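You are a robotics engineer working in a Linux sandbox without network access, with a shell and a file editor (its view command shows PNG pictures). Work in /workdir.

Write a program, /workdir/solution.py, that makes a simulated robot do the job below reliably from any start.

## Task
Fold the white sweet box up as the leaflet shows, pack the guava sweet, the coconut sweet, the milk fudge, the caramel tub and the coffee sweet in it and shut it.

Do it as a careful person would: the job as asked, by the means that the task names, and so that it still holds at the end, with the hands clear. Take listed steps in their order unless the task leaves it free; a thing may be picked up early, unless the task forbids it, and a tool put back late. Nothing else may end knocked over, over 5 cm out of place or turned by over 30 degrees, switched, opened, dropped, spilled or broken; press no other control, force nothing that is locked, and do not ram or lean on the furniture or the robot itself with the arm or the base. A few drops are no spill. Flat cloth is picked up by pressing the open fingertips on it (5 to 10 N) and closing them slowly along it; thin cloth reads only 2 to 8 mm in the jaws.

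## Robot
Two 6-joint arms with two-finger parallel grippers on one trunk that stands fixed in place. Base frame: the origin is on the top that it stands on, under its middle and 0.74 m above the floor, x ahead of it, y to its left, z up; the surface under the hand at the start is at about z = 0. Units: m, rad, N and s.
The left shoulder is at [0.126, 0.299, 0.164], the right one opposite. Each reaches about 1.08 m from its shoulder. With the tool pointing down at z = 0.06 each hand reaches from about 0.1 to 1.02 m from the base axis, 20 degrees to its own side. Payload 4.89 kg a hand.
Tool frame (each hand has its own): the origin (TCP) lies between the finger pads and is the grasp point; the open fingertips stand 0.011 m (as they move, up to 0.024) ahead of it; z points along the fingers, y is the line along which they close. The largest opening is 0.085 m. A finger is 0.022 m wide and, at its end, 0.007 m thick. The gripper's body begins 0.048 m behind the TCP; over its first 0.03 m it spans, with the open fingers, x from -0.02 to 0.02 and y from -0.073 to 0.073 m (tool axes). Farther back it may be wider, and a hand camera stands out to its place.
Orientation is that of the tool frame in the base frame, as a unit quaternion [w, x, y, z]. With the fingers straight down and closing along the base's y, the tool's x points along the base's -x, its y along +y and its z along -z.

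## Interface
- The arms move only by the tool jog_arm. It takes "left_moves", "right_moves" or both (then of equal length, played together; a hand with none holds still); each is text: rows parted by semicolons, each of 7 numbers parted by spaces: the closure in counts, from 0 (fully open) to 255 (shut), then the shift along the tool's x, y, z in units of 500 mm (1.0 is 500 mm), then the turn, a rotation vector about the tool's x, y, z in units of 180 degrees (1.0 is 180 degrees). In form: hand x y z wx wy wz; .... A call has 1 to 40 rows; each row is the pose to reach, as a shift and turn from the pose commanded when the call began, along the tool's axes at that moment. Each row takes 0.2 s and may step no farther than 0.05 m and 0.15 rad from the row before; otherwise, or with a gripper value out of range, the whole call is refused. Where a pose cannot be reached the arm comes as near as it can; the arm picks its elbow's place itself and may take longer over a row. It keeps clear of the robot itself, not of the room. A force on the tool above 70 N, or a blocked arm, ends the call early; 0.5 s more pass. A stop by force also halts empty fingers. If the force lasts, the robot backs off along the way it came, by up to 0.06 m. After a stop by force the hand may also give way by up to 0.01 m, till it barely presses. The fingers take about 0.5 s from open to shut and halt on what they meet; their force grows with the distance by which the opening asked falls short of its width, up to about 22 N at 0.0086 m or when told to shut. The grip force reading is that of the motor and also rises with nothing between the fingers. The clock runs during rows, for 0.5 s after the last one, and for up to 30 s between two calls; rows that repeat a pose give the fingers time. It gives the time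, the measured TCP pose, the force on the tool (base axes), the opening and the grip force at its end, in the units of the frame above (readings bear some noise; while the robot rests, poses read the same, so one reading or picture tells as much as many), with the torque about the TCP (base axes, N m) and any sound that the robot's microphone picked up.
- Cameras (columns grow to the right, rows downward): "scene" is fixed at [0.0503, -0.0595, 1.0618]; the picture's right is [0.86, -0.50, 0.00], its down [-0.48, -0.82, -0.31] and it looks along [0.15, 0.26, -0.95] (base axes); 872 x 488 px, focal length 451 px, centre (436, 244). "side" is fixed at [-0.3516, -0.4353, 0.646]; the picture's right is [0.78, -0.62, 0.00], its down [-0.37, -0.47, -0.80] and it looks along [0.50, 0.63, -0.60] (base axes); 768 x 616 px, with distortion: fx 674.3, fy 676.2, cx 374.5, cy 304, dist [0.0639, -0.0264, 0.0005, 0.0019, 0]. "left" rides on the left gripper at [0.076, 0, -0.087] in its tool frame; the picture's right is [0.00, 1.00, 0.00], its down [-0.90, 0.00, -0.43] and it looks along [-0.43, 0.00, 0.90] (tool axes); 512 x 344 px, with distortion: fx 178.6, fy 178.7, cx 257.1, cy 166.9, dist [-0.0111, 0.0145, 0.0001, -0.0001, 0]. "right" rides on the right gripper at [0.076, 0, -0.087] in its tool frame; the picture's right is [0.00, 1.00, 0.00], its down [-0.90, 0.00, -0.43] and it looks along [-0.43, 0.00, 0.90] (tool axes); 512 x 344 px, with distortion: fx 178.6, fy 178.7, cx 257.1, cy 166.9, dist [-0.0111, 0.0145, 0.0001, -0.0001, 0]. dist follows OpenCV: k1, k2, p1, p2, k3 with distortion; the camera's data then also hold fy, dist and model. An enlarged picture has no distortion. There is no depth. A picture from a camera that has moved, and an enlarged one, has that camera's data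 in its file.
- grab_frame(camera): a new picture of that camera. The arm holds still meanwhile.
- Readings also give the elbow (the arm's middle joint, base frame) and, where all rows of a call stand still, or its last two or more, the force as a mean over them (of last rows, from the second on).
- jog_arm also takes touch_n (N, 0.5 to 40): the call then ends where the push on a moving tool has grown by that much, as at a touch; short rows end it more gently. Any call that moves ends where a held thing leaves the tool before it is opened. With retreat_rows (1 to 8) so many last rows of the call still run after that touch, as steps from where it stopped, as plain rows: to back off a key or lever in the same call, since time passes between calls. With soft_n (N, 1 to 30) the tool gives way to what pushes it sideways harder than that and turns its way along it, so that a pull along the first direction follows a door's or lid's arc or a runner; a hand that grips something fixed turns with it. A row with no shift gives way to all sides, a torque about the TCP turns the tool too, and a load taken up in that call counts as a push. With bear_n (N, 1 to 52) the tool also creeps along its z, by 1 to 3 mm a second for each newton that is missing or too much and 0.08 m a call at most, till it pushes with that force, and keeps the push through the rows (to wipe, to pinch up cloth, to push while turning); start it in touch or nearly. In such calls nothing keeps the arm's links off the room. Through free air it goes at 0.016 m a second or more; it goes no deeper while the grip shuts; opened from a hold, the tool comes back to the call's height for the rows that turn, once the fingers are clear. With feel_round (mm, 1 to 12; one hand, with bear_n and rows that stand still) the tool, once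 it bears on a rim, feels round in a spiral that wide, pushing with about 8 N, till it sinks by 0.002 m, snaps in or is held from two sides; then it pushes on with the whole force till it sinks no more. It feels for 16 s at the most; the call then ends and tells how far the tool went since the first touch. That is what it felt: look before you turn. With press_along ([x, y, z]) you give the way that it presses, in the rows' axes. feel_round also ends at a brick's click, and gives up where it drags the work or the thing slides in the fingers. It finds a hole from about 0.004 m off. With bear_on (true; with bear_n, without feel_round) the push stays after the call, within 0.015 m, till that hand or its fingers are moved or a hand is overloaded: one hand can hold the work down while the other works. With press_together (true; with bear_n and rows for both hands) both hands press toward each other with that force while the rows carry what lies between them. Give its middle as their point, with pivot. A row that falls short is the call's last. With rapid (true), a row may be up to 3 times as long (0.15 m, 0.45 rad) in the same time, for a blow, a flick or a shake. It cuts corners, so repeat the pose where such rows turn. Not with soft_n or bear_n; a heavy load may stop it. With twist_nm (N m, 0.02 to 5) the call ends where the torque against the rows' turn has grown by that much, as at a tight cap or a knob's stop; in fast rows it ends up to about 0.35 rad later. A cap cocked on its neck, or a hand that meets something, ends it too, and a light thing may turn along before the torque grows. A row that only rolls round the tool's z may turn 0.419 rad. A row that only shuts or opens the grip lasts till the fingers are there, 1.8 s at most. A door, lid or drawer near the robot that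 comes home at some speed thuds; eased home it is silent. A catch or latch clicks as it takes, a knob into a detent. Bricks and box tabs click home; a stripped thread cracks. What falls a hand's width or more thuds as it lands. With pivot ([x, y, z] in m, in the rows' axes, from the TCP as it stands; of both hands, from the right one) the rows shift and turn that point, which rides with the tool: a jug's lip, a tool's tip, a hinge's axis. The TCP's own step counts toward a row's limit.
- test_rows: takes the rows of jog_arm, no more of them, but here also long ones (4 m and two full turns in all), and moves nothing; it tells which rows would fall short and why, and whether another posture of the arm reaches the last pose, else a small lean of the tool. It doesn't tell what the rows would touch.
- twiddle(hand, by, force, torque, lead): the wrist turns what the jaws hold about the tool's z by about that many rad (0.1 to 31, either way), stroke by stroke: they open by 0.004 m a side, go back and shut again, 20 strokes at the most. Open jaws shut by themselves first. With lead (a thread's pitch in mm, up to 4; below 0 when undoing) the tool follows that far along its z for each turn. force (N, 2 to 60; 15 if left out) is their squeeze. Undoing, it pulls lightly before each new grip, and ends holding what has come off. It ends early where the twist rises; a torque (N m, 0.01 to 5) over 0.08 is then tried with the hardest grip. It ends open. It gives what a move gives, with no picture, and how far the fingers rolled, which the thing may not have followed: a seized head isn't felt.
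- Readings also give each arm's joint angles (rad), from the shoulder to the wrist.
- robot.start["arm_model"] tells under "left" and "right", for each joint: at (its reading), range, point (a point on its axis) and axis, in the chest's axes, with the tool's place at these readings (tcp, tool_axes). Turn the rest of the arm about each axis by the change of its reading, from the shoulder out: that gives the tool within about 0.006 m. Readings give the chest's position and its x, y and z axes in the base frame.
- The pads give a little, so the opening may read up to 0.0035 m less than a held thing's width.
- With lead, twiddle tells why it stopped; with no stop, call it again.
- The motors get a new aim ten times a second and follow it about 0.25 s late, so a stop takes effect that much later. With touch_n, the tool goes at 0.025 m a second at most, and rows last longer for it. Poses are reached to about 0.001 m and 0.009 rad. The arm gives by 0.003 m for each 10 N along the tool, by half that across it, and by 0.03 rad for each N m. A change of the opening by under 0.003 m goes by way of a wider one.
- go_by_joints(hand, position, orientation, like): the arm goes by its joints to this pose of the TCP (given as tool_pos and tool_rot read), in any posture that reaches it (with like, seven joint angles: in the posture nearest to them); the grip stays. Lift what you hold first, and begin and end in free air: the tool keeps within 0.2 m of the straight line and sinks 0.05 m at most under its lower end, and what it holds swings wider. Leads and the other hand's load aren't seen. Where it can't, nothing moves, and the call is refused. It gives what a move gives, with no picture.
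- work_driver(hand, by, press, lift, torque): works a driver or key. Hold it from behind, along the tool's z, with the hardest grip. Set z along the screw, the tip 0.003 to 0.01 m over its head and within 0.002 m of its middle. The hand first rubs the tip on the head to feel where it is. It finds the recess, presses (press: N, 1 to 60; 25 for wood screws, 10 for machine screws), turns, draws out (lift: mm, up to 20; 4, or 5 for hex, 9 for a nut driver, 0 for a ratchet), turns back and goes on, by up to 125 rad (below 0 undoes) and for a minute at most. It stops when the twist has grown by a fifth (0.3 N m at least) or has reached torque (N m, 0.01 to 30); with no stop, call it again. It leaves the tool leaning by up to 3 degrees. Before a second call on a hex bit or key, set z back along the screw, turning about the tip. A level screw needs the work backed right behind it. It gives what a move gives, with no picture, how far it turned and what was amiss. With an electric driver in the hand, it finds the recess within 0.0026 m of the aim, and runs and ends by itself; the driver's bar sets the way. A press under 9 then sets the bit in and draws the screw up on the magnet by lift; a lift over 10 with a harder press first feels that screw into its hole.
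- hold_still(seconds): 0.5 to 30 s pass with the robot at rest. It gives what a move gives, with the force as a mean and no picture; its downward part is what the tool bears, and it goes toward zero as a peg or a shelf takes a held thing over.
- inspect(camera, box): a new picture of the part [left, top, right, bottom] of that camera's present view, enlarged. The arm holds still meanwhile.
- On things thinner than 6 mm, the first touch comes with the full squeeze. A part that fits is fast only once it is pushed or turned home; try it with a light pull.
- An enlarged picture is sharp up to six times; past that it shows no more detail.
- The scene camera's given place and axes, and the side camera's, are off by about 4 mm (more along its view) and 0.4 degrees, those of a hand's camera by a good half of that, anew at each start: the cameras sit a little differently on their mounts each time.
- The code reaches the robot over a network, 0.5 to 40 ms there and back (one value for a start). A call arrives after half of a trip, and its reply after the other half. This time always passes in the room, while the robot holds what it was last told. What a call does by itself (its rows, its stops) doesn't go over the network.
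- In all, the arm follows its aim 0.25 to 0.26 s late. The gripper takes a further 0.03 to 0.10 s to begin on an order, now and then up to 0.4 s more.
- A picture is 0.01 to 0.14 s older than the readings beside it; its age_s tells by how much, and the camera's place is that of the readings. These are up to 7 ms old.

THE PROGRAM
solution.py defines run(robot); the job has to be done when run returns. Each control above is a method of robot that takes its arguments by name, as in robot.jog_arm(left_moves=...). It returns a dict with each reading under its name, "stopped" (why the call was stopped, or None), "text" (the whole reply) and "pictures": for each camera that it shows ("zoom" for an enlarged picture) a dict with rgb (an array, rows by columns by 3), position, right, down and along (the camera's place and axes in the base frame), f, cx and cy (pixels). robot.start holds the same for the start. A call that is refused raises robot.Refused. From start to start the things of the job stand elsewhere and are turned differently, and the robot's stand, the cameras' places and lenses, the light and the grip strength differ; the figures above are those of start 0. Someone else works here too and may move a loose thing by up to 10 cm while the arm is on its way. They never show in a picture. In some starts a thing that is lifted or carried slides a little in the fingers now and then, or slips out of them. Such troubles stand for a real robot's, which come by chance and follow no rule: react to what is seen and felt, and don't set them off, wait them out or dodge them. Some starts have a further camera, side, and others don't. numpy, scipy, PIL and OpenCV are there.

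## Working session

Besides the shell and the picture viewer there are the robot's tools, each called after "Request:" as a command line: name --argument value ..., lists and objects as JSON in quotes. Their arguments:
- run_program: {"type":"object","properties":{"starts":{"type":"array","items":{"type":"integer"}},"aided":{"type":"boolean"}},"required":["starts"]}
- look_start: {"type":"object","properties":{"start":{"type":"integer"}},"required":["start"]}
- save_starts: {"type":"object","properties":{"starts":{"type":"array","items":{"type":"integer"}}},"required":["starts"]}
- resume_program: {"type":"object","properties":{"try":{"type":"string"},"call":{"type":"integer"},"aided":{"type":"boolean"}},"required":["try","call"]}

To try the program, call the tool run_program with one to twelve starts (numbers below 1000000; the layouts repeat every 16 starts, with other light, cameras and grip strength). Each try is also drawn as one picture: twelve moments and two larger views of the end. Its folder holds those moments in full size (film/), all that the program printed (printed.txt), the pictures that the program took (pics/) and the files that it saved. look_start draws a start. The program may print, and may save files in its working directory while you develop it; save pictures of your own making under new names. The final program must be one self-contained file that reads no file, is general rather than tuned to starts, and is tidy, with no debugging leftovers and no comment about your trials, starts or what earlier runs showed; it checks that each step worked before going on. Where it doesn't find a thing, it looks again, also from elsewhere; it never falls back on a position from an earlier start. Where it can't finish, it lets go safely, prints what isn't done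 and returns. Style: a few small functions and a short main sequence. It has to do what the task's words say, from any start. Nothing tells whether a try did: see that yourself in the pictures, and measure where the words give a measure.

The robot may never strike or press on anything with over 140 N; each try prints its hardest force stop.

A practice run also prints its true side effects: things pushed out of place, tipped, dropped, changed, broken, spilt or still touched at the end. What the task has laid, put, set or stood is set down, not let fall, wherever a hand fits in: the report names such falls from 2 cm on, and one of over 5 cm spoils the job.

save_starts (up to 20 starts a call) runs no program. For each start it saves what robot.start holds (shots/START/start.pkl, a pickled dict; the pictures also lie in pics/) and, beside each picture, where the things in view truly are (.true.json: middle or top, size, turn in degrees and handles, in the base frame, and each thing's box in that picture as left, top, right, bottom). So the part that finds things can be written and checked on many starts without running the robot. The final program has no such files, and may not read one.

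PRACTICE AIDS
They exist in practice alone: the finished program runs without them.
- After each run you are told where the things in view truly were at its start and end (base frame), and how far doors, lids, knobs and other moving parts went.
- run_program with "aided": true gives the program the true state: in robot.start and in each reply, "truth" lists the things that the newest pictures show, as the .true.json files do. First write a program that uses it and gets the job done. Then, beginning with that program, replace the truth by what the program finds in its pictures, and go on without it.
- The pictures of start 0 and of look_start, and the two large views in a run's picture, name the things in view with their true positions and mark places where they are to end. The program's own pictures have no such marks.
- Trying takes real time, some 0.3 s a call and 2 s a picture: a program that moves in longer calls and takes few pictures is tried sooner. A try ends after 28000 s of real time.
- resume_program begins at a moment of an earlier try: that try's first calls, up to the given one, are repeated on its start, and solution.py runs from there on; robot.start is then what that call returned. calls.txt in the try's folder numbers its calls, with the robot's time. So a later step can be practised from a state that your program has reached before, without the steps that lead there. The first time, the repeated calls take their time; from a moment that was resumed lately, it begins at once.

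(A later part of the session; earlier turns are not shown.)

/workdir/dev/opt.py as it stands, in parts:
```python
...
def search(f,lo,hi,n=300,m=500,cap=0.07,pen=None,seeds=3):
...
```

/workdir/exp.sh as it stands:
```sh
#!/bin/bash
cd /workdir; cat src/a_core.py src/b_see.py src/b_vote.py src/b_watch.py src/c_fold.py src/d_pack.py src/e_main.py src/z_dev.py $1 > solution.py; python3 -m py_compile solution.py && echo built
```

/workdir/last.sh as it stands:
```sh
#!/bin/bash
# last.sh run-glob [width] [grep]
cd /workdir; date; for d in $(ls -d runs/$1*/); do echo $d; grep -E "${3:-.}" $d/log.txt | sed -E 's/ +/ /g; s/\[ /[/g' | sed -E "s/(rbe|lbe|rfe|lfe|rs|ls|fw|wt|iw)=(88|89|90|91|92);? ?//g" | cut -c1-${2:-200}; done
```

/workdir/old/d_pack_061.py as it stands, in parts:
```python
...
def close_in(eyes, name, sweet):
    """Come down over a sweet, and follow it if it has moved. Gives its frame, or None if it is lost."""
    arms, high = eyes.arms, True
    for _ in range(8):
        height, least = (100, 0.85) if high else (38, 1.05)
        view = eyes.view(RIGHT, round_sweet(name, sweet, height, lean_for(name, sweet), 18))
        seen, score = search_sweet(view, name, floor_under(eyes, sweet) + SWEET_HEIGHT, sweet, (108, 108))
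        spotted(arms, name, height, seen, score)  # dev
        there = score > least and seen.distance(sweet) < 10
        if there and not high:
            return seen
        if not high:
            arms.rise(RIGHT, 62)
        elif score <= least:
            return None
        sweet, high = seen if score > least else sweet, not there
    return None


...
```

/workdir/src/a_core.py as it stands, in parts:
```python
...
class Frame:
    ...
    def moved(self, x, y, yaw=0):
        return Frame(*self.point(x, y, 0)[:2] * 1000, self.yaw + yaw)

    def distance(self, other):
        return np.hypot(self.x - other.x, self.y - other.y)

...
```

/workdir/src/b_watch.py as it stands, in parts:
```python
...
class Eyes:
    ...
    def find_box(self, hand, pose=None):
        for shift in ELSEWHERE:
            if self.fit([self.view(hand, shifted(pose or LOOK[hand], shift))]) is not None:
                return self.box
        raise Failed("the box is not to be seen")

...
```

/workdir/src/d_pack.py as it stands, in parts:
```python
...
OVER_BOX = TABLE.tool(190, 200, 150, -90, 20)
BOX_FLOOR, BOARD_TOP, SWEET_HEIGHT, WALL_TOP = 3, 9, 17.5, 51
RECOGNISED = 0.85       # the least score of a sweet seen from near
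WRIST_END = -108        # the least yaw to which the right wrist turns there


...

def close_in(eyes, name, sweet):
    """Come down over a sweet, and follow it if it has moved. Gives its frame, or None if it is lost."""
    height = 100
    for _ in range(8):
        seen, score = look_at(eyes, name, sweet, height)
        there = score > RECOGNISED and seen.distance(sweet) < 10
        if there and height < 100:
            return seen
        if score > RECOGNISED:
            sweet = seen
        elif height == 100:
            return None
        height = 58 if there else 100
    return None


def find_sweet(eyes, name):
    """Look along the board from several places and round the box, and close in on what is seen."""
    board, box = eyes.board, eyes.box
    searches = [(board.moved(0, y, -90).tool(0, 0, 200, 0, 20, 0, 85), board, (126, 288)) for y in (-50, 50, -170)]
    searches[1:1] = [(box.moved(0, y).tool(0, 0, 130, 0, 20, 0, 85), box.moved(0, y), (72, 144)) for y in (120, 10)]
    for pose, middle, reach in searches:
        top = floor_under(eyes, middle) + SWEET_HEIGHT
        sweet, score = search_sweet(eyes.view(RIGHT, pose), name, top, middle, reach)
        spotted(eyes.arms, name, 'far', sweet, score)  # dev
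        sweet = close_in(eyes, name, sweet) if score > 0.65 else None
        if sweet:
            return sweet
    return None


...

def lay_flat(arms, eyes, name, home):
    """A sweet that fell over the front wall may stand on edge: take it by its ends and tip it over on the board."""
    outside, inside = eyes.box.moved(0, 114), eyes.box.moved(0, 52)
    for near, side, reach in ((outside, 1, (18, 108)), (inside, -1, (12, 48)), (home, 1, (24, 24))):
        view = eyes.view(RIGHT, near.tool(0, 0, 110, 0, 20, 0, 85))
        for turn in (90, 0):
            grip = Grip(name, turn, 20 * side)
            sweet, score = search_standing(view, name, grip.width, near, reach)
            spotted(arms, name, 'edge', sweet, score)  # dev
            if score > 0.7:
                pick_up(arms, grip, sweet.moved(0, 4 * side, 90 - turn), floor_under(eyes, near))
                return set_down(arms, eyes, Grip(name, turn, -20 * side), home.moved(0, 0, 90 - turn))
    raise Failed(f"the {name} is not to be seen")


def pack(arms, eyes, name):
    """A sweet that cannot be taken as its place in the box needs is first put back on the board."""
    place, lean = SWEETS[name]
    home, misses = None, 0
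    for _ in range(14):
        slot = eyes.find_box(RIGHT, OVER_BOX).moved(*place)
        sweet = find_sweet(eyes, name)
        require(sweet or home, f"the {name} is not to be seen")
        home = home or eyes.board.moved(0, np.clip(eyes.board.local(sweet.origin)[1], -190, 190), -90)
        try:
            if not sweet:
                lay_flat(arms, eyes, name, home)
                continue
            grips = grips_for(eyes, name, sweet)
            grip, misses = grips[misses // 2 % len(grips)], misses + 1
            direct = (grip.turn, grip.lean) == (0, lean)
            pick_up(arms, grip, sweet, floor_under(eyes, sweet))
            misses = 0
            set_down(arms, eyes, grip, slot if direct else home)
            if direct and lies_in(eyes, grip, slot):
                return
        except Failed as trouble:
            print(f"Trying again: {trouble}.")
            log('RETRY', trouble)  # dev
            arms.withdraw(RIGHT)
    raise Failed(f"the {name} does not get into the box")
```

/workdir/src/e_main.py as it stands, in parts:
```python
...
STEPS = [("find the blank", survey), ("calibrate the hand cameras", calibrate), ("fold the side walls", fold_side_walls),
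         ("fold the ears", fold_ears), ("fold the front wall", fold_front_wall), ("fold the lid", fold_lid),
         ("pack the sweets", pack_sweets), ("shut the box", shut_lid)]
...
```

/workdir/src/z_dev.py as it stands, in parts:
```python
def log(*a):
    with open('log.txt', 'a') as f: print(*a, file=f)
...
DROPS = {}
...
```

```bash
cd /workdir && cat src/a_core.py src/e_main.py
```

```text
"""Fold the sweet box as its leaflet shows, pack the five sweets in it and shut it.

The box's own frame has its origin in the middle of the base, x across the side walls and
y toward the front wall. Lengths within a Frame are in mm, all angles in degrees.
"""
import re

import cv2
import numpy as np
from scipy.spatial.transform import Rotation

HANDS = LEFT, RIGHT = "left", "right"
OTHER = {LEFT: RIGHT, RIGHT: LEFT}
SIDE = {LEFT: -1, RIGHT: 1}         # the side wall that each hand works on
UP = np.array([0.0, 0.0, 1.0])
DOWN = np.diag([-1.0, 1.0, -1.0])   # tool axes with the fingers straight down
STAY = None                         # a waypoint that repeats the one before


class Failed(Exception):
    """A step did not come out as it should."""


def require(condition, trouble):
    if not condition:
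        raise Failed(trouble)


# ---------------------------------------------------------------- poses

def about(axis, degrees):
    return Rotation.from_euler(axis, degrees, degrees=True).as_matrix()


def sin(degrees):
    return np.sin(np.radians(degrees))


def cos(degrees):
    return np.cos(np.radians(degrees))


def tip_reach(gap):
    """How far (m) the fingertips stand ahead of the TCP with the jaws gap mm apart."""
    return (np.sqrt(57.5 ** 2 - (gap / 2 - 5.7) ** 2) - 33.5) / 1000


def closure(gap):
    return int(np.clip(round(255 * (1 - gap / 85)), 0, 255))


def jaws(tips, along, across, gap=0):
    """The waypoint with the fingertips' middle at tips, pointing along, closing across."""
    axes = np.column_stack([np.cross(across, along), across, along])
    return tips - along * tip_reach(gap), axes, closure(gap)


def opened(pose, gap):
    return pose[0], pose[1], closure(gap)


def shut(pose):
    return opened(pose, 0)


def shifted(pose, by):
    return pose[0] + by, pose[1], pose[2]


class Frame:
    """A level frame on the table. Its origin and the points that it gives are in m."""

    def __init__(self, x, y, yaw):
        self.x, self.y, self.yaw, self.place = x, y, yaw, np.array([x, y, yaw], float)
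        self.origin, self.axes = np.array([x, y, 0]) / 1000, about("z", yaw)

    def point(self, *mm):
        return self.origin + self.axes @ mm / 1000

    def local(self, point):
        return (point - self.origin) @ self.axes * 1000

    def moved(self, x, y, yaw=0):
        return Frame(*self.point(x, y, 0)[:2] * 1000, self.yaw + yaw)

    def distance(self, other):
        return np.hypot(self.x - other.x, self.y - other.y)

    def tool(self, x, y, z, yaw=0, lean_x=0, lean_y=0, gap=0):
        """Fingers down with their lowest corner at z, the wrist leaning toward +x and +y."""
        lean = Rotation.from_rotvec(np.radians([-lean_y, lean_x, 0])).as_matrix()
        axes = self.axes @ lean @ about("z", yaw) @ DOWN
        corner = 11 * abs(axes[2, 0]) + 4.2 * abs(axes[2, 1])
        return jaws(self.point(x, y, z + corner), axes[:, 2], axes[:, 1], gap)


TABLE = Frame(0, 0, 0)


# ---------------------------------------------------------------- moving

def rows_through(start, way, step, turn):
    """Cut a list of waypoints into rows that the arm accepts."""
    rows = []
    for goal in way:
        goal = start if goal is STAY else goal
        shift = goal[0] - start[0]
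        swing = Rotation.from_matrix(start[1].T @ goal[1]).as_rotvec()
        count = max(1, int(np.ceil(max(np.linalg.norm(shift) / step, np.linalg.norm(swing) / turn) - 1e-6)))
        rows += [(start[0] + shift * k, start[1] @ Rotation.from_rotvec(swing * k).as_matrix(), goal[2])
                 for k in np.arange(1, count + 1) / count]
        start = goal
    return rows


class Arms:
    """Moves the hands through waypoints (position, axes, closure) in the base frame.

    After mirror() the hands swap their names and y its sign, in readings and moves alike.
    """

    def __init__(self, robot):
        self.robot, self.now, self.heard = robot, robot.start, ""
        self.real, self.flip = {hand: hand for hand in HANDS}, np.ones(3)
        self.goal = {hand: (*self.pose(hand), closure(self.gap(hand))) for hand in HANDS}
        self.aim = dict(self.goal)      # what the robot holds; a stop parts it from the goal
        restore(self)  # dev

    def mirror(self):
        self.real, self.flip = OTHER, np.array([1, -1, 1])
        self.goal = {OTHER[hand]: (*self.reflect(position, axes), grip) for hand, (position, axes, grip) in self.goal.items()}
        self.aim = dict(self.goal)

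    def reflect(self, position, axes):
        return position * self.flip, axes * np.outer(self.flip, self.flip)

    def reading(self, hand, name):
        return np.array(self.now[f"{self.real[hand]}_{name}"])

    def pose(self, hand):
        return self.reflect(self.reading(hand, "tool_pos"), Rotation.from_quat(np.roll(self.reading(hand, "tool_rot"), -1)).as_matrix())

    def gap(self, hand):
        return self.reading(hand, "grip_width") * 1000

    def force(self, hand):
        return self.reading(hand, "contact_force") * self.flip

    def tips(self, hand):
        position, axes = self.pose(hand)
        return position + axes[:, 2] * tip_reach(self.gap(hand))

    def wait(self, seconds):
        self.now = self.robot.hold_still(seconds=seconds)

    def rise(self, hand, mm=85):
        self.go(hand, shifted(self.goal[hand], UP * mm / 1000))

    def withdraw(self, hand):
        """Lower a load till it rests, let go, and draw the hand back along its fingers."""
        while self.goal[hand][2] == closure(0) and self.gap(hand) > 30 and self.force(hand)[2] < 2 and self.tips(hand)[2] > 0.008:
            self.rise(hand, -4)
        pose = opened(self.goal[hand], self.gap(hand) + 20)
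        self.go(hand, *[shifted(pose, -pose[1][:, 2] * mm / 1000) for mm in (3, 3, 3, 85)], step=0.02)

    def go(self, hand, *way, step=0.04, turn=0.13):
        """Card that springs off a finger ends a call as a lost load does: the rest is then sent anew."""
        rows = rows_through(self.aim[hand], way, step, turn)
        for _ in range(len(rows) // 40 + 6):
            done = self.play(hand, rows[:40])
            rows = rows_through(self.aim[hand], rows[done:], 0.045, 0.145)
            if not rows:
                return
        raise Failed(f"the {self.real[hand]} hand keeps being stopped")

    def text(self, hand, rows):
        position, axes = self.aim[hand][:2]
        lines = []
        for row in rows:
            shift, swing = self.reflect((row[0] - position) @ axes, axes.T @ row[1])
            numbers = np.r_[shift / 0.5, Rotation.from_matrix(swing).as_rotvec() / np.pi]
            lines.append(f"{row[2]} " + " ".join(f"{n:.6f}" for n in numbers))
        return ";".join(lines)

    def play(self, hand, rows):
        """Send one call, and give the number of rows that it finished."""
        moves, other = {hand: rows}, OTHER[hand]
        if self.aim[other] is not self.goal[other]:
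            moves[other] = [self.goal[other]] * len(rows)
        self.now = self.robot.jog_arm(**{self.real[h] + "_moves": self.text(h, moves[h]) for h in moves})
        self.heard += " ".join(re.findall(r"heard:.*", self.now["text"]))
        for h in moves:
            self.aim[h] = self.goal[h] = moves[h][-1]
        stop, short = self.now["stopped"], "out of reach" in self.now["text"]
        if stop or short:
            self.aim.update({h: (*self.pose(h), self.goal[h][2]) for h in (HANDS if stop else [hand])})
        keep(self)  # dev
        arrived = len(rows_through(self.aim[hand], rows[-1:], 0.004, 0.03)) == 1
        if short and not arrived or stop and "left the tool" not in stop:
            self.goal = dict(self.aim)
            raise Failed(stop or f"the {self.real[hand]} hand cannot reach its place")
        row = re.search(r"row (\d+)", stop or "")
        return int(row[1]) - 1 if row else len(rows)


# ---------------------------------------------------------------- the job

SURVEY = {LEFT: TABLE.tool(300, 200, 250, 0, 20), RIGHT: TABLE.tool(300, -200, 250, 0, 20)}
CALIBRATION = [(LEFT, TABLE.tool(130, 200, 170)), (LEFT, TABLE.tool(0, 190, 150, -60, -10)), (LEFT, LOOK[LEFT]),
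               (RIGHT, LOOK_BACK), (RIGHT, TABLE.tool(160, 200, 150, 160, 15)), (RIGHT, LOOK[RIGHT])]

# where and how a hand holds the base down, so that the other hand and the panels pass it
PIN_FIRST_WALL = 30, -25, (160, 24, -10)
PIN_SECOND_WALL = -35, 12, (-25, -25, 0)
PIN_EARS = 48, 25, (180, 27, -5)
PIN_FRONT = -10, -66, (-88, -37, 0)
PIN_LID = 10, 15, (180, 20, 0), 11
LID_PLACE = Frame(30, 210, -93)     # here the left hand reaches both lid wings


def clear_of_board(eyes, reach, most=30):
    """The x for the box at which what stands out by reach mm stays off the board."""
    board = eyes.board
    edge = board.x - 36 - np.tan(np.radians(board.yaw)) * np.clip(np.array([50, 350]) - board.y, -220, 220)
    return min(most, edge.min() - reach)


def front_leftward(box):
    """The base's frame, by half a turn about if its front points to the right."""
    return box.moved(0, 0, -180 * (box.yaw > 90))


def hold(arms, eyes, hand, spot, pose=None):
    """Pin the base with one hand, and see with the other that the finger stands where it should."""
    for _ in range(3):
        eyes.guide(hand, lambda arms, hand, box: pin(arms, hand, front_leftward(box), *spot))
        box = front_leftward(eyes.find_box(OTHER[hand], pose))
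        if np.linalg.norm(box.local(arms.tips(hand))[:2] - spot[:2]) < 15:
            return
        arms.rise(hand)
    raise Failed("the box does not stay under the finger")


def carry(eyes, hand, action, goals, *grip, pose=None):
    """Carry the box through goals till it is seen at the last one."""
    for _ in range(3):
        eyes.guide(hand, action, goals, *grip, pose=pose)
        eyes.box, goals = goals[-1], goals[-1:]
        box = eyes.find_box(hand, pose)
        if box.distance(goals[0]) < 10 and abs(box.yaw - goals[0].yaw) < 5:
            return
    raise Failed("the box does not come to its place")


def survey(arms, eyes):
    """Find the blank and the board. The work is done on the left, so a blank on the right is seen mirrored."""
    for hand in sorted(HANDS, key=lambda hand: abs(arms.pose(hand)[0][1])):
        arms.go(hand, SURVEY[hand])
    scene = arms.robot.start["pictures"]["scene"]
    views = [View(scene, arms.flip, colour_cast(scene))]
    for shift in ELSEWHERE:
        views += [eyes.view(hand, shifted(SURVEY[hand], shift)) for hand in HANDS]
        blank, blank_score = search_wood(views, box_outline(eyes.angles.values()), (80, 0, 90), (120, 300, 180), (12, 12, 5))
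        board, board_score = search_wood(views, across(rectangle(72, 440), 25, (-7, 7), 9), (300, 0, 0), (120, 350, 30), (10, 15, 3))
        log('survey', blank.round(), round(blank_score, 3), board.round(), round(board_score, 2))  # dev
        if blank_score > 0.07 and board_score > 0.35:
            break
    else:
        raise Failed("the blank and the board are not to be seen")
    if blank[1] < 0:
        arms.mirror()
        blank, board = blank * (1, -1, -1) + (0, 0, 180), board * (1, -1, -1)
    eyes.box, eyes.board = Frame(*blank), Frame(*board)


def calibrate(arms, eyes):
    """Find how the cameras sit on the hands, from the blank seen from six sides."""
    for _ in range(3):
        views = [eyes.view(hand, pose) for hand, pose in CALIBRATION]
        if eyes.fit(views, np.repeat((2, 0.25), 3)) is not None:
            eyes.mounts = {view.hand: view.mount for view in views}
            return park(arms, LEFT)
        arms.go(RIGHT, SURVEY[RIGHT])
    raise Failed("the blank does not look as it should")


def bring_blank(arms, eyes):
    """Drag the blank to where both hands reach it, and hold it there."""
    for _ in range(10):
        box = front_leftward(eyes.box)
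        goal = Frame(min(box.x, clear_of_board(eyes, 178)), 190 + 1.2 * box.yaw, 0)
        if box.distance(goal) < 8:
            hold(arms, eyes, RIGHT, PIN_FIRST_WALL)
            if eyes.box.distance(goal) < 15:
                return
        else:
            eyes.guide(RIGHT, lambda arms, hand, box: drag(arms, hand, front_leftward(box), goal))
            eyes.box = Frame(goal.x, goal.y, eyes.box.yaw)
        arms.rise(RIGHT)
        eyes.find_box(RIGHT)
    raise Failed("the blank does not come to its place")


def drag(arms, hand, box, goal):
    pin(arms, hand, box, *PIN_FIRST_WALL, depth=1)
    arms.go(hand, shifted(arms.goal[hand], 1.25 * (goal.origin - box.origin)), STAY, step=0.012)     # the finger slips a little


def fold_near_wall(arms, eyes):
    """Fold the wall on the left hand's side while the right hand holds the base, then let that go."""
    side = 1 if eyes.box.yaw > 90 else -1
    eyes.guide(LEFT, lambda arms, hand, box: fold_wall(arms, hand, front_leftward(box), 27, -13, 8))
    eyes.angles.update({("wall", side): 92, ("ear", side, -1): -44, ("ear", side, 1): -44})
    park(arms, RIGHT)


def turn_blank(arms, eyes):
    """Give a blank that lies the wrong way round half a turn, by its first wall."""
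    arms.go(RIGHT, TABLE.tool(300, -50, 200, 90))
    eyes.find_box(LEFT)
    x, end = clear_of_board(eyes, 218, 0), Frame(clear_of_board(eyes, 178), 195, 180)
    goals = [Frame(x, 235, 30), Frame(x, 235, 140), end]
    eyes.guide(LEFT, lambda arms, hand, box: carry_by_wall(arms, hand, front_leftward(box), goals, 0, 0, (3, 3)))
    eyes.box = end.moved(0, 0, -180)
    arms.go(LEFT, TABLE.tool(100, 150, 170, 30), TABLE.tool(-100, 170, 170, -60), PARK[LEFT])
    arms.go(RIGHT, PARK[RIGHT])
    eyes.find_box(RIGHT)


def fold_side_walls(arms, eyes):
    bring_blank(arms, eyes)
    if eyes.box.yaw > 90:
        fold_near_wall(arms, eyes)
        turn_blank(arms, eyes)
        hold(arms, eyes, RIGHT, PIN_FIRST_WALL)
    fold_near_wall(arms, eyes)
    eyes.find_box(LEFT)
    carry(eyes, LEFT, carry_by_wall, [Frame(clear_of_board(eyes, 178), 174, 0)], -18, -10, (6, 1))
    hold(arms, eyes, LEFT, PIN_SECOND_WALL)
    if not eyes.angles["wall", 1]:
        eyes.guide(RIGHT, fold_wall, -45, 0, 3)
        eyes.angles.update({("wall", 1): 92, ("ear", 1, -1): -44, ("ear", 1, 1): -44})
        eyes.find_box(RIGHT)


def turn_in_ear(eyes, hand, end, lean_y, lean_out):
    eyes.guide(hand, fold_ear, end, lean_y, lean_out)
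    eyes.angles.update({("wall", SIDE[hand]): 90, ("ear", SIDE[hand], end): 92})


def fold_ears(arms, eyes):
    """Three ears are reached as the box lies; for the fourth it is turned with its front ahead."""
    turn_in_ear(eyes, RIGHT, -1, 0, 12)
    park(arms, LEFT)
    eyes.find_box(RIGHT)
    hold(arms, eyes, RIGHT, PIN_EARS)
    turn_in_ear(eyes, LEFT, -1, 10, 15)
    eyes.find_box(LEFT)
    turn_in_ear(eyes, LEFT, 1, -17, 15)
    arms.go(LEFT, PARK[LEFT], TABLE.tool(-250, 330, 150, -90, -10))
    arms.rise(RIGHT)
    eyes.find_box(RIGHT)
    way = (178, 20, 195, -15), (218, 0, 195, -45), (218, 10, 195, -70), (218, 30, 205, -90)
    goals = [Frame(clear_of_board(eyes, reach, x), y, yaw) for reach, x, y, yaw in way]
    carry(eyes, RIGHT, carry_by_wall, goals, 35, 8, (3, 2), pose=LOOK_BACK)
    hold(arms, eyes, LEFT, PIN_FRONT)
    turn_in_ear(eyes, RIGHT, 1, 10, 10)


def fold_front_wall(arms, eyes):
    fold_front(arms, RIGHT, eyes.find_box(RIGHT))
    eyes.angles.update(front=90, rim=90, inner=90)
    arms.rise(LEFT, 90)
    arms.go(LEFT, TABLE.tool(-200, 215, 150, -90, -45), TABLE.tool(-330, 205, 100, -90, -70))


def hold_for_lid(arms, eyes):
    eyes.find_box(RIGHT)
    carry(eyes, RIGHT, carry_by_front, [LID_PLACE])
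    hold(arms, eyes, RIGHT, PIN_LID, facing_lid(LID_PLACE))


def fold_lid(arms, eyes):
    behind = facing_lid(LID_PLACE)
    hold_for_lid(arms, eyes)
    eyes.guide(LEFT, raise_lid, pose=behind)
    eyes.angles.update(back=37, lid=5, flap=-12)
    for side in (-1, 1):
        if abs(LID_PLACE.local(eyes.find_box(LEFT, behind).point(0, -220, 0))[0]) > 12:
            arms.rise(RIGHT)
            hold_for_lid(arms, eyes)
        eyes.guide(LEFT, fold_wing, side, pose=behind)
        crease_wing(arms, LEFT, eyes.box, side)
        eyes.angles["wing", side] = 100
    eyes.find_box(LEFT, behind)
    eyes.guide(LEFT, fold_flap, pose=behind)
    eyes.angles.update(flap=55)
    arms.go(LEFT, TABLE.tool(-280, 200, 260, -90, -70))
    arms.rise(RIGHT)


def pack_sweets(arms, eyes):
    eyes.find_box(RIGHT)
    carry(eyes, RIGHT, carry_by_front, [Frame(clear_of_board(eyes, 112, 78), 195, -90)], pose=LOOK_BACK)
    for name in SWEETS:
        pack(arms, eyes, name)


def is_shut(eyes):
    """The lid lies level and hides the sweets."""
    eyes.angles.update(back=88, lid=92, flap=88)
    view = eyes.view(RIGHT, OVER_BOX)
    state = eyes.fit([view], play=8)
    if state is None:
        return False
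    angles = dict(zip(PANELS, state[3:]))
    scores = [search_sweet(view, name, BOX_FLOOR + SWEET_HEIGHT, eyes.box.moved(*place), (6, 6))[1] for name, (place, _) in SWEETS.items()]
    log('shut', state[7:10].round(1), np.round(scores, 2))  # dev
    return angles["back"] + angles["lid"] > 176 and max(scores) < RECOGNISED


def shut_lid(arms, eyes):
    for swing in (FIRST_SWING, LATER_SWING, LATER_SWING):
        box = eyes.find_box(RIGHT, OVER_BOX)
        try:
            lower_lid(arms, box, swing)
            tuck_flap(arms, box)
        except Failed as trouble:
            print(f"Trying again: {trouble}.")
            log('RETRY', trouble)  # dev
            let_go(arms)
        arms.wait(3)
        say(arms, 'end', RIGHT)  # dev
        if is_shut(eyes):
            return
        eyes.angles.update(back=48, lid=46, flap=55)
    raise Failed("the lid does not stay shut")


STEPS = [("find the blank", survey), ("calibrate the hand cameras", calibrate), ("fold the side walls", fold_side_walls),
         ("fold the ears", fold_ears), ("fold the front wall", fold_front_wall), ("fold the lid", fold_lid),
         ("pack the sweets", pack_sweets), ("shut the box", shut_lid)]


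def let_go(arms):
    for hand in HANDS:
        try:
            if arms.tips(hand)[2] < 0.25:
                arms.withdraw(hand)
        except (Failed, arms.robot.Refused) as trouble:
            print(f"The {arms.real[hand]} hand is not clear: {trouble}.")


def run(robot):
    arms = Arms(robot)
    eyes = Eyes(arms)
    for index, (_, step) in enumerate(STEPS):
        try:
            if skipped(arms, eyes, index): continue  # dev
            step(arms, eyes)
        except (Failed, robot.Refused) as trouble:
            log('FAILED', trouble); say(arms, 'end', LEFT); say(arms, 'end', RIGHT)  # dev
            let_go(arms)
            print(f"Stopped: {trouble}. Not done: {', '.join(what for what, _ in STEPS[index:])}.")
            return
    print("The box is folded, packed and shut.")
```

```bash
cd /workdir && cat pk.sh; cat src/z_dev.py; ls runs | tail -30; cat /tmp/x7.py
```

```text
#!/bin/bash
./last.sh $1 ${2:-125} "${3:-spot|DROP|RETRY|FAIL|beside|down|!|searching}" | sed -E 's/ (fw|lbe|rbe|lfe|rfe|ls|rs|llw|rlw|iw|wt|bw|lf|l)=[0-9]+;?//g; s/^\[[0-9.]+\] //; s/ t0;.*//; s/spot //'


def log(*a):
    with open('log.txt', 'a') as f: print(*a, file=f)
def truth_line(r, m=False):
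    out = []
    for t in r.get('truth') or []:
        n = t['name']
        if n == 'white sweet box': out.append(f"BOX {[round(v*1000*k) for v, k in zip(t['centre'], (1, -1 if m else 1, 1))]} {((-t['yaw'] if m else t['yaw'] - 180) + 135) % 360 - 135:.0f} t{t['tilt']}")
        elif 'now' in t and abs(t['now']) > 0.7: out.append(f"{''.join(w[0] for w in n[16:].split())}={t['now']:.0f}")
    return '; '.join(out[:1] + sorted(out[1:]))
def thing(r, n): return next((t for t in r.get('truth') or [] if t['name'] == n), None)
def extra(r):
    keys = ('time', 'left_', 'right_', 'chest', 'left joints', 'right joints', 'head')
    return ' | '.join(l for l in r['text'].split('\n') if l and not l.startswith(keys) and 'stops so far' not in l)
def say(arms, tag, h):
    L = arms.now
    log(f"[{L['time']:.1f}] {tag} {h[0]}: p={np.round(arms.pose(h)[0]*1000).astype(int).tolist()} F={np.round(arms.force(h),1).tolist()} w={arms.gap(h):.1f} || {truth_line(L, arms.flip[1] < 0)}".replace(', ', ','))
def keep(arms, **more):
    import json
    r = arms.now
    if extra(r) and not more: log(f"   [{r['time']:.1f}] !", extra(r)[:170])
    d = {k: v for k, v in r.items() if k not in ('pictures', 'text')}
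    d.update(flip=arms.flip, goal=arms.goal, aim=arms.aim, same={h: arms.aim[h] is arms.goal[h] for h in HANDS}, **more)
    with open('states.txt', 'a') as f: print(json.dumps(d, default=lambda a: np.asarray(a).tolist()), file=f)
RESUME = {}
def restore(arms):
    import glob, json
    L = arms.now
    if L['time'] <= 0: return
    for f in sorted(glob.glob('/workdir/runs/*/states.txt'))[::-1]:
        m = [r for r in map(json.loads, open(f)) if 'aim' in r and 'time' in r and abs(r['time'] - L['time']) < 0.3 and all(np.abs(np.array(r[h + '_tool_pos']) - L[h + '_tool_pos']).max() < 5e-4 for h in HANDS)]
        m = [r for r in m if 'step' in r] or m
        if m:
            m = m[-1]; un = lambda v: (np.array(v[0]), np.array(v[1]), v[2])
            if m.get('flip', [1, 1])[1] < 0: arms.mirror()
            arms.goal = {h: un(v) for h, v in m['goal'].items()}
            arms.aim = {h: arms.goal[h] if m['same'][h] else un(v) for h, v in m['aim'].items()}
            RESUME.update(m); log('restored', f, m.get('step')); return
    log('NOT restored')
FIT = [0, 0, 0]; KNOWN = {}
def dump(eyes):
    return dict(box=eyes.box and eyes.box.place, board=eyes.board and eyes.board.place, angles=list(eyes.angles.values()), casts=eyes.casts, mounts=eyes.mounts)
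def undump(eyes, d):
    eyes.box, eyes.board = Frame(*d['box']), Frame(*d['board']); eyes.angles = dict(zip(PANELS, d['angles']))
    eyes.casts = {k: np.array(v) for k, v in d['casts'].items()}; eyes.mounts = {k: np.array(v) for k, v in d['mounts'].items()}
def mark(arms, eyes, step):
    log(f"[{arms.now['time']:.1f}] STEP {step}"); keep(arms, step=step, eyes=dump(eyes))
def skipped(arms, eyes, index):
    if RESUME:
        if index < int(RESUME['step']): return True
        undump(eyes, RESUME['eyes']); RESUME.clear()
    mark(arms, eyes, index); return False
def snapped(arms, camera, angles, reply=None):
    import sys
    f = sys._getframe(2); names = []
    while f and f.f_code.co_name != 'run': names.append(f.f_code.co_name); f = f.f_back
    for t in (reply or {}).get('truth') or []: KNOWN[t['name']] = t
    KNOWN['tag'] = '/'.join(n for n in names[::-1] if n not in ('find_box', '<listcomp>'))
    keep(arms, tag=KNOWN['tag'], cam=camera, angles=list(angles.values()), truth=(reply or {}).get('truth'))
def fitted(arms, state):
    t = KNOWN.get('white sweet box'); e = ''
    if t and state is not None:
        e = state[:3] - [*(np.array(t['centre']) * arms.flip * 1000)[:2], t['yaw'] - 180 if arms.flip[1] > 0 else -t['yaw']]; e[2] = (e[2] + 180) % 360 - 180; e = f'err {e.round(1).tolist()}'
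    log(f"[{arms.now['time']:.1f}] see {KNOWN.get('tag')} {None if state is None else state[:3].round().astype(int).tolist()} d{FIT[0]:.1f} q{FIT[1]:.2f} n{FIT[2]} {e}".replace(', ', ','))
def spotted(arms, name, how, seen, score):
    t = KNOWN.get(name); e = f"err {(seen.place[:2] - (np.array(t['centre']) * arms.flip * 1000)[:2]).round(1).tolist()} z{t['centre'][2]} t{t.get('tilt')}" if t else ''
    log(f"[{arms.now['time']:.1f}] spot {name[:4]} {how} {seen.place.round().astype(int).tolist()} s{score:.2f} {e}".replace(', ', ','))
DROPS = {}
def dropped(arms, grip, place):
    todo = DROPS.get(grip.name[:4])
    if not todo or place.x > 200: return
    x = todo.pop(0)
    rows = rows_through(arms.aim[RIGHT], [grip.at(place, 75)], 0.04, 0.13)
    k = int(np.argmin([abs(r[0][0] * 1000 - x[0]) for r in rows]))
    if x[1] == 'still':
        a, b = arms.aim[RIGHT], grip.at(place, 75); f = np.clip((x[0] / 1000 - a[0][0]) / (b[0][0] - a[0][0]), 0, 1)
        p = (a[0] + f * (b[0] - a[0]), rows[k][1], 255)
        arms.go(RIGHT, p, STAY); arms.go(RIGHT, opened(p, grip.width + 8), STAY, STAY)
    else:
        arms.go(RIGHT, *rows[:k], *[opened(r, grip.width + 8) for r in rows[k:]])
    arms.wait(1); t = thing(arms.robot.grab_frame(camera=arms.real[RIGHT]), grip.name); keep(arms, tag='drop', cam=arms.real[RIGHT], angles=[], truth=[])
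    log('DROPPED', grip.name, x, t and (t['centre'], t['yaw'], t.get('tilt')))
061_start2
061_start7
062_start7
063_start7
064_start19
064_start24
064_start25
064_start27
064_start29
064_start30
066_start29
067_start29
068_start19
069_start24
069_start32
069_start41
069_start45
070_start25
071_start202
071_start204
071_start206
071_start207
071_start209
071_start210
071_start212
071_start213
071_start214
071_start215
072_start7
073_start7

DROPS.update(guav=[(159,'still')], coco=[(178,'still'),(145,'still')], cara=[(146,'still')], coff=[(150,'still'),(174,'still')]); STEPS.pop()
```

```bash
cd /workdir && grep -h "spot" runs/0[5-7]*/printed.txt | head -5; python3 - <<'E'
import re,glob,numpy as np,collections
d=collections.defaultdict(list)
for f in sorted(glob.glob('/workdir/runs/*/printed.txt')):
    for l in open(f):
        m=re.search(r'spot (\w+) (\w+) \[.*?\] s([-\d.]+) err \[\s*([-\d.]+)[, ]+([-\d.]+)\s*\] z([\d.]+) t(\d+)',l)
        if m:
            e=np.hypot(float(m[4]),float(m[5]))
            d[m[1],m[2]].append((float(m[3]),e,float(m[6]),int(m[7]),f.split('/')[-2]))
for k in sorted(d):
    if k[1] in('100','58','far'):
        good=[x for x in d[k] if x[1]<10]; bad=[x for x in d[k] if x[1]>=20]
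        print(k,len(good),'good min',sorted(x[0] for x in good)[:5],len(bad),'bad max',[(x[0],x[4][:3]) for x in sorted(bad)[-4:]])
E
```

```text
(no output)
```

```bash
cd /workdir && ls runs/073_start7 | head; cat last.sh; python3 - <<'E'
import re,glob,numpy as np,collections
d=collections.defaultdict(list)
for f in sorted(glob.glob('/workdir/runs/0[5-7]*/log.txt')):
    for l in open(f):
        m=re.search(r'spot (\w+) (\w+) \[.*?\] s([-\d.]+) err \[\s*([-\d.]+)[, ]+([-\d.]+)\s*\] z([\d.]+) t(\d+)',l)
        if m:
            e=np.hypot(float(m[4]),float(m[5]))
            d[m[1],m[2]].append((float(m[3]),e,float(m[6]),int(m[7]),f.split('/')[-2]))
for k in sorted(d):
    if k[1] in('100','58','far'):
        good=[x for x in d[k] if x[1]<10]; bad=[x for x in d[k] if x[1]>=20]
        print(k,len(good),'good min',sorted(x[0] for x in good)[:5],len(bad),'bad max',[(x[0],x[4][:3]) for x in sorted(bad)[-4:]])
E
```

```text
calls.txt
film
film.png
log.txt
pics
printed.txt
solution.py
states.txt
#!/bin/bash
# last.sh run-glob [width] [grep]
cd /workdir; date; for d in $(ls -d runs/$1*/); do echo $d; grep -E "${3:-.}" $d/log.txt | sed -E 's/ +/ /g; s/\[ /[/g' | sed -E "s/(rbe|lbe|rfe|lfe|rs|ls|fw|wt|iw)=(88|89|90|91|92);? ?//g" | cut -c1-${2:-200}; done
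('cara', '100') 30 good min [1.56, 1.66, 1.66, 1.66, 1.66] 0 bad max []
('cara', '58') 13 good min [1.68, 1.7, 1.7, 1.7, 1.71] 0 bad max []
('cara', 'far') 31 good min [0.46, 0.48, 0.53, 0.94, 1.16] 1 bad max [(0.24, '072')]
('coco', '100') 44 good min [0.81, 0.84, 0.85, 0.85, 0.87] 9 bad max [(0.75, '073'), (0.76, '073'), (0.76, '063'), (0.79, '073')]
('coco', '58') 27 good min [0.76, 0.77, 0.78, 0.78, 0.78] 0 bad max []
('coco', 'far') 44 good min [0.55, 0.56, 0.68, 0.83, 0.83] 8 bad max [(0.68, '073'), (0.68, '073'), (0.69, '073'), (0.7, '073')]
('coff', '100') 93 good min [0.71, 0.71, 0.72, 0.72, 0.73] 4 bad max [(0.74, '073'), (0.74, '073'), (0.75, '073'), (0.75, '073')]
('coff', '58') 16 good min [1.11, 1.64, 1.69, 1.7, 1.72] 7 bad max [(1.14, '072'), (1.14, '072'), (1.17, '072'), (1.19, '072')]
('coff', 'far') 111 good min [0.36, 0.37, 0.38, 0.38, 0.38] 23 bad max [(0.74, '072'), (0.78, '072'), (0.78, '072'), (0.79, '072')]
('guav', '100') 40 good min [0.59, 0.64, 0.64, 0.65, 1.58] 0 bad max []
('guav', '58') 17 good min [1.6, 1.65, 1.73, 1.73, 1.77] 0 bad max []
('guav', 'far') 38 good min [0.58, 0.58, 0.71, 0.72, 0.74] 4 bad max [(0.22, '072'), (0.23, '063'), (0.46, '072'), (0.52, '063')]
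('milk', '100') 47 good min [0.54, 1.02, 1.03, 1.05, 1.06] 0 bad max []
('milk', '58') 21 good min [1.07, 1.07, 1.23, 1.24, 1.46] 0 bad max []
('milk', 'far') 53 good min [0.5, 0.52, 0.52, 0.53, 0.56] 3 bad max [(0.33, '072'), (0.4, '062'), (0.44, '056')]
```

```bash
cd /workdir && cp src/d_pack.py old/d_pack_073.py && python3 - <<'E'
p='/workdir/src/d_pack.py'
s=open(p).read()
s=s.replace('''RECOGNISED = 0.85       # the least score of a sweet seen from near
''','''RECOGNISED = 0.85       # the least score of a sweet seen from near
HALF_HIDDEN = 0.66      # the same for one that lies face down behind a wall
''')
s=s.replace("def close_in(eyes, name, sweet):","def close_in(eyes, name, sweet, least):")
s=s.replace("there = score > RECOGNISED and seen.distance(sweet) < 10","there = score > least and seen.distance(sweet) < 10")
s=s.replace("""        if score > RECOGNISED:
            sweet = seen""","""        if score > least:
            sweet = seen""")
s=s.replace("def find_sweet(eyes, name):","def find_sweet(eyes, name, least):")
s=s.replace("sweet = close_in(eyes, name, sweet) if score > 0.65 else None","sweet = close_in(eyes, name, sweet, least) if score > least - 0.2 else None")
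s=s.replace("""    home, misses = None, 0
    for _ in range(14):
        slot = eyes.find_box(RIGHT, OVER_BOX).moved(*place)
        sweet = find_sweet(eyes, name)
""","""    home, misses, least = None, 0, RECOGNISED
    for _ in range(14):
        slot = eyes.find_box(RIGHT, OVER_BOX).moved(*place)
        sweet = find_sweet(eyes, name, least)
        least = RECOGNISED if sweet else HALF_HIDDEN
""")
s=s.replace("""                lay_flat(arms, eyes, name, home)
                continue""","""                lay_flat(arms, eyes, name, home)
                least = RECOGNISED
                continue""")
open(p,'w').write(s)
E
diff old/d_pack_073.py src/d_pack.py
cat > /tmp/x8.py <<'E'

DROPS.update(coff=[(150,'still'),(174,'still')]); STEPS.pop()
E
./exp.sh /tmp/x8.py; grep -n "DROPPED" runs/073_start7/log.txt
```

```text
10a11
> HALF_HIDDEN = 0.66      # the same for one that lies face down behind a wall
69c70
< def close_in(eyes, name, sweet):
---
> def close_in(eyes, name, sweet, least):
74c75
<         there = score > RECOGNISED and seen.distance(sweet) < 10
---
>         there = score > least and seen.distance(sweet) < 10
77c78
<         if score > RECOGNISED:
---
>         if score > least:
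85c86
< def find_sweet(eyes, name):
---
> def find_sweet(eyes, name, least):
94c95
<         sweet = close_in(eyes, name, sweet) if score > 0.65 else None
---
>         sweet = close_in(eyes, name, sweet, least) if score > least - 0.2 else None
165c166
<     home, misses = None, 0
---
>     home, misses, least = None, 0, RECOGNISED
168c169,170
<         sweet = find_sweet(eyes, name)
---
>         sweet = find_sweet(eyes, name, least)
>         least = RECOGNISED if sweet else HALF_HIDDEN
173a176
>                 least = RECOGNISED
built
13:DROPPED guava sweet (159, 'still') ([0.159, 0.271, 0.061], -90.0, 1)
31:DROPPED coconut sweet (178, 'still') ([0.212, 0.258, 0.015], -89.0, 163)
47:DROPPED coconut sweet (145, 'still') ([0.145, 0.248, 0.026], -90.0, 82)
105:DROPPED caramel tub (146, 'still') ([0.143, 0.12, 0.059], -92.0, 0)
123:DROPPED coffee sweet (150, 'still') ([0.144, 0.175, 0.012], 93.0, 180)
```

Request:
resume_program --try "061_start7" --call 185 --aided true

```text
start 7: the program ran to its end; ended at 667 s after 261 calls; force stops 0; side effects: coffee sweet was dropped, not set down; coffee sweet was let fall 5 cm into its place; picture: runs/074_start7/film.png
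truly, at the start (base frame, m): white sweet box middle [0.014, 0.187, 0.002], turned -178.0 degrees; guava sweet middle [0.262, 0.352, 0.018], turned -89.0 degrees; white sweet box inside top [0.014, 0.185, 0.003], turned -178.0 degrees; coconut sweet middle [0.258, 0.262, 0.018], turned -93.0 degrees; milk fudge middle [0.254, 0.172, 0.018], turned -99.0 degrees; caramel tub middle [0.249, 0.083, 0.018], turned -93.0 degrees; coffee sweet middle [0.245, -0.007, 0.018], turned -90.0 degrees; sweet box leaflet middle [0.471, 0.202, 0.133], turned -79.0 degrees; yellow face cloth middle [0.306, 0.663, 0.02], its own corners [[0.208, 0.677, 0.003], [0.285, 0.605, 0.003], [0.479, 0.682, 0.003], [0.275, 0.773, 0.005]], 34% lying open; sweets board middle [0.254, 0.172, 0.005], turned -93.0 degrees; white sweet box left back ear middle [0.134, 0.083, 0.002], turned to 0.0 degrees (shut 90.0, open 0.0); white sweet box left lid wing middle [0.128, -0.024, 0.002], turned to 0.0 degrees (shut 90.0, open 0.0); red sock middle [0.295, -0.303, 0.008], its own corners (two of the hem, then the upper outer ends) [[0.153, -0.271, 0.012], [0.289, -0.369, 0.008], [0.446, -0.291, 0.011], [0.418, -0.242, 0.016]], the middle of its top edge [0.266, -0.299, 0.006], 100% lying open; red sock middle [0.294, -0.299, 0.002], its own corners (two of the hem, then the upper outer ends) [[0.152, -0.267, 0.004], [0.289, -0.366, 0.002], [0.447, -0.288, 0.003], [0.417, -0.236, 0.006]], the middle of its top edge [0.266, -0.295, 0.001], 100% lying open; white sweet box left front ear middle [0.125, 0.301, 0.002], turned to -0.0 degrees (shut 90.0, open 0.0)
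truly, at the end (base frame, m): white sweet box middle [0.081, 0.196, 0.002], turned 90.0 degrees; guava sweet middle [0.107, 0.226, 0.012], turned -90.0 degrees; white sweet box inside top [0.079, 0.196, 0.003], turned 90.0 degrees; coconut sweet middle [0.048, 0.247, 0.012], turned -92.0 degrees; milk fudge middle [0.048, 0.196, 0.012], turned -90.0 degrees; caramel tub middle [0.049, 0.146, 0.012], turned -93.0 degrees; coffee sweet middle [0.134, 0.08, 0.027], turned -90.0 degrees; white sweet box wall top middle [0.162, 0.196, 0.051], turned to 89.1 degrees (shut 90.0, open 0.0); white sweet box right side middle [0.081, 0.287, 0.026], turned to 90.1 degrees (shut 90.0, open 0.0); white sweet box inner wall middle [0.158, 0.196, 0.027], turned to 90.1 degrees (shut 90.0, open 0.0); white sweet box front wall middle [0.165, 0.196, 0.026], turned to 89.4 degrees (shut 90.0, open 0.0); white sweet box right back ear middle [0.0, 0.26, 0.026], turned to 90.6 degrees (shut 90.0, open 0.0); white sweet box left side middle [0.081, 0.105, 0.026], turned to 90.1 degrees (shut 90.0, open 0.0); white sweet box back wall middle [-0.023, 0.196, 0.016], turned to 37.2 degrees (shut 90.0, open 0.0); white sweet box left back ear middle [0.0, 0.132, 0.026], turned to 91.0 degrees (shut 90.0, open 0.0); sweets board middle [0.253, 0.172, 0.005], turned -93.0 degrees
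truly, parts that move: white sweet box left back ear turns from 90 (shut) to 0 (open) degrees: 0 at the start, 0 to 91.1 on the way, 91 at the end; white sweet box left lid wing turns from 90 (shut) to 0 (open) degrees: 0 at the start, 0 to 101.2 on the way, 101.2 at the end; white sweet box left front ear turns from 90 (shut) to 0 (open) degrees: -0 at the start, -0 to -0 on the way, -0 at the end; white sweet box wall top turns from 90 (shut) to 0 (open) degrees: 89.9 at the start, 89.1 to 90 on the way, 89.1 at the end; white sweet box inner wall turns from 90 (shut) to 0 (open) degrees: 89.3 at the start, 89.3 to 90.6 on the way, 90.1 at the end; white sweet box front wall turns from 90 (shut) to 0 (open) degrees: 89.4 at the start, 89.4 to 89.5 on the way, 89.4 at the end; white sweet box left side turns from 90 (shut) to 0 (open) degrees: 90.1 at the start, 90.1 to 90.1 on the way, 90.1 at the end; white sweet box right side turns from 90 (shut) to 0 (open) degrees: 90.2 at the start, 90.1 to 90.2 on the way, 90.1 at the end
Trying again: the coffee sweet has slipped out.
Trying again: the coffee sweet has slipped out.
Trying again: the coffee sweet has slipped out.
Trying again: the coffee sweet is not to be seen.
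Trying again: the right hand cannot reach its place.
The right hand is not clear: the right hand cannot reach its place.
Stopped: the right hand cannot reach its place. Not done: pack the sweets.
```

```bash
cd /workdir && ./pk.sh 074 130 "spot coff|DROP|RETRY|FAIL|beside|down|!" | tail -70; ls runs/074_start7/pics | tail -5
```

```text
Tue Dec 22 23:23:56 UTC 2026
runs/074_start7/
beside 13 0 20 r: p=[261,346,37] F=[-1.1,0.1,0.0] w=49.2 || BOX [78,196,2] -90
down 6.5 r: p=[103,220,31] F=[-0.2,-0.2,-1.0] w=36.0 || BOX [78,196,2] -90
beside 13 0 20 r: p=[257,256,36] F=[0.4,0.1,0.2] w=60.3 || BOX [81,196,2] -90
down 6.5 r: p=[48,241,31] F=[-1.1,0.6,2.5] w=47.5 || BOX [81,196,2] -90
beside 13 0 10 r: p=[251,168,36] F=[-0.4,-0.9,-0.5] w=57.3 || BOX [81,196,2] -90
down 6.5 r: p=[48,192,30] F=[-0.5,-0.3,2.3] w=43.9 || BOX [81,196,2] -90
beside 13 0 0 r: p=[247,84,34] F=[-0.3,0.3,-0.1] w=60.2 || BOX [81,196,2] -90
down 6.5 r: p=[49,147,28] F=[0.2,0.0,-0.5] w=47.8 || BOX [81,196,2] -90
coff far [243,-6,-90] s1.31 err [-1.7,1.3] z0.018 t0
coff 100 [244,-6,-90] s1.72 err [-1.0,1.3] z0.018 t0
coff 58 [243,-6,-90] s1.73 err [-1.7,1.3] z0.018 t0
beside 13 0 20 r: p=[243,-14,39] F=[0.6,-0.4,-0.5] w=47.1 || BOX [81,196,2] -90
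DROPPED coffee sweet (150, 'still') ([0.148, 0.111, 0.06], -90.0, 4)
RETRY the coffee sweet has slipped out
coff far [135,111,-32] s0.63 err [-12.7,0.0] z0.06 t4
coff far [127,68,-92] s0.80 err [-20.7,-43.0] z0.06 t4
coff 100 [146,113,-90] s1.73 err [-2.1,1.7] z0.06 t4
coff 100 [146,113,-90] s1.75 err [-2.1,1.7] z0.06 t4
coff 58 [146,113,-90] s1.74 err [-2.1,1.7] z0.06 t4
beside 55 0 20 r: p=[146,104,80] F=[0.6,0.1,-0.2] w=47.2 || BOX [81,196,2] -90
DROPPED coffee sweet (174, 'still') ([0.144, 0.112, 0.06], -91.0, 3)
RETRY the coffee sweet has slipped out
coff far [127,110,-68] s0.65 err [-17.3,-1.7] z0.06 t3
coff far [124,92,-92] s0.77 err [-20.5,-19.9] z0.06 t3
coff 100 [142,113,-90] s1.75 err [-1.8,1.4] z0.06 t3
coff 100 [142,113,-92] s1.74 err [-1.8,0.8] z0.06 t3
coff 58 [142,113,-92] s1.74 err [-1.8,0.8] z0.06 t3
beside 55 0 20 r: p=[142,104,81] F=[-0.3,0.2,-1.0] w=47.1 || BOX [81,196,2] -90
RETRY the coffee sweet has slipped out
coff far [124,80,2] s0.32 err [-10.0,-0.3] z0.027 t52
coff far [126,79,-182] s0.48 err [-7.7,-0.7] z0.027 t52
coff far [108,228,-90] s0.49 err [-26.4,147.9] z0.027 t52
coff far [127,86,-3] s0.41 err [-7.3,6.3] z0.027 t52
coff far [127,84,-63] s0.69 err [-6.7,4.3] z0.027 t52
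coff 100 [133,76,-87] s0.50 err [-0.7,-4.3] z0.027 t52
coff edge [182,203,-70] s0.00 err [47.6,123.3] z0.027 t52
coff edge [190,211,-93] s0.00 err [55.6,131.3] z0.027 t52
coff edge [142,189,-87] s0.00 err [7.6,109.2] z0.027 t52
coff edge [136,179,-64] s0.00 err [1.6,98.6] z0.027 t52
coff edge [220,-30,-93] s0.00 err [85.9,-109.7] z0.027 t52
coff edge [222,10,-96] s0.00 err [87.9,-69.7] z0.027 t52
RETRY the coffee sweet is not to be seen
coff far [161,93,-145] s0.29 err [27.3,13.0] z0.027 t52
coff far [126,79,-180] s0.47 err [-7.7,-0.5] z0.027 t52
coff 100 [133,79,-88] s0.55 err [-1.0,-1.2] z0.027 t52
coff far [107,227,-92] s0.48 err [-27.0,146.7] z0.027 t52
coff 100 [106,227,-90] s0.75 err [-27.7,146.7] z0.027 t52
coff 58 [106,227,-90] s0.71 err [-27.7,146.7] z0.027 t52
 [665.0] ! right hand out of reach, approached as far as the arm can: row 1 (row 1: the arm would meet the other arm; short by 0.0
RETRY the right hand cannot reach its place
 [665.9] ! right hand out of reach, approached as far as the arm can: row 2 (row 2: the arm would meet the other arm; short by 0.0
FAILED the right hand cannot reach its place
 [667.2] ! right hand out of reach, approached as far as the arm can: row 4 (row 4: the arm would meet the other arm; short by 0.0
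489_right.png
491_right.json
491_right.png
493_right.json
493_right.png
```

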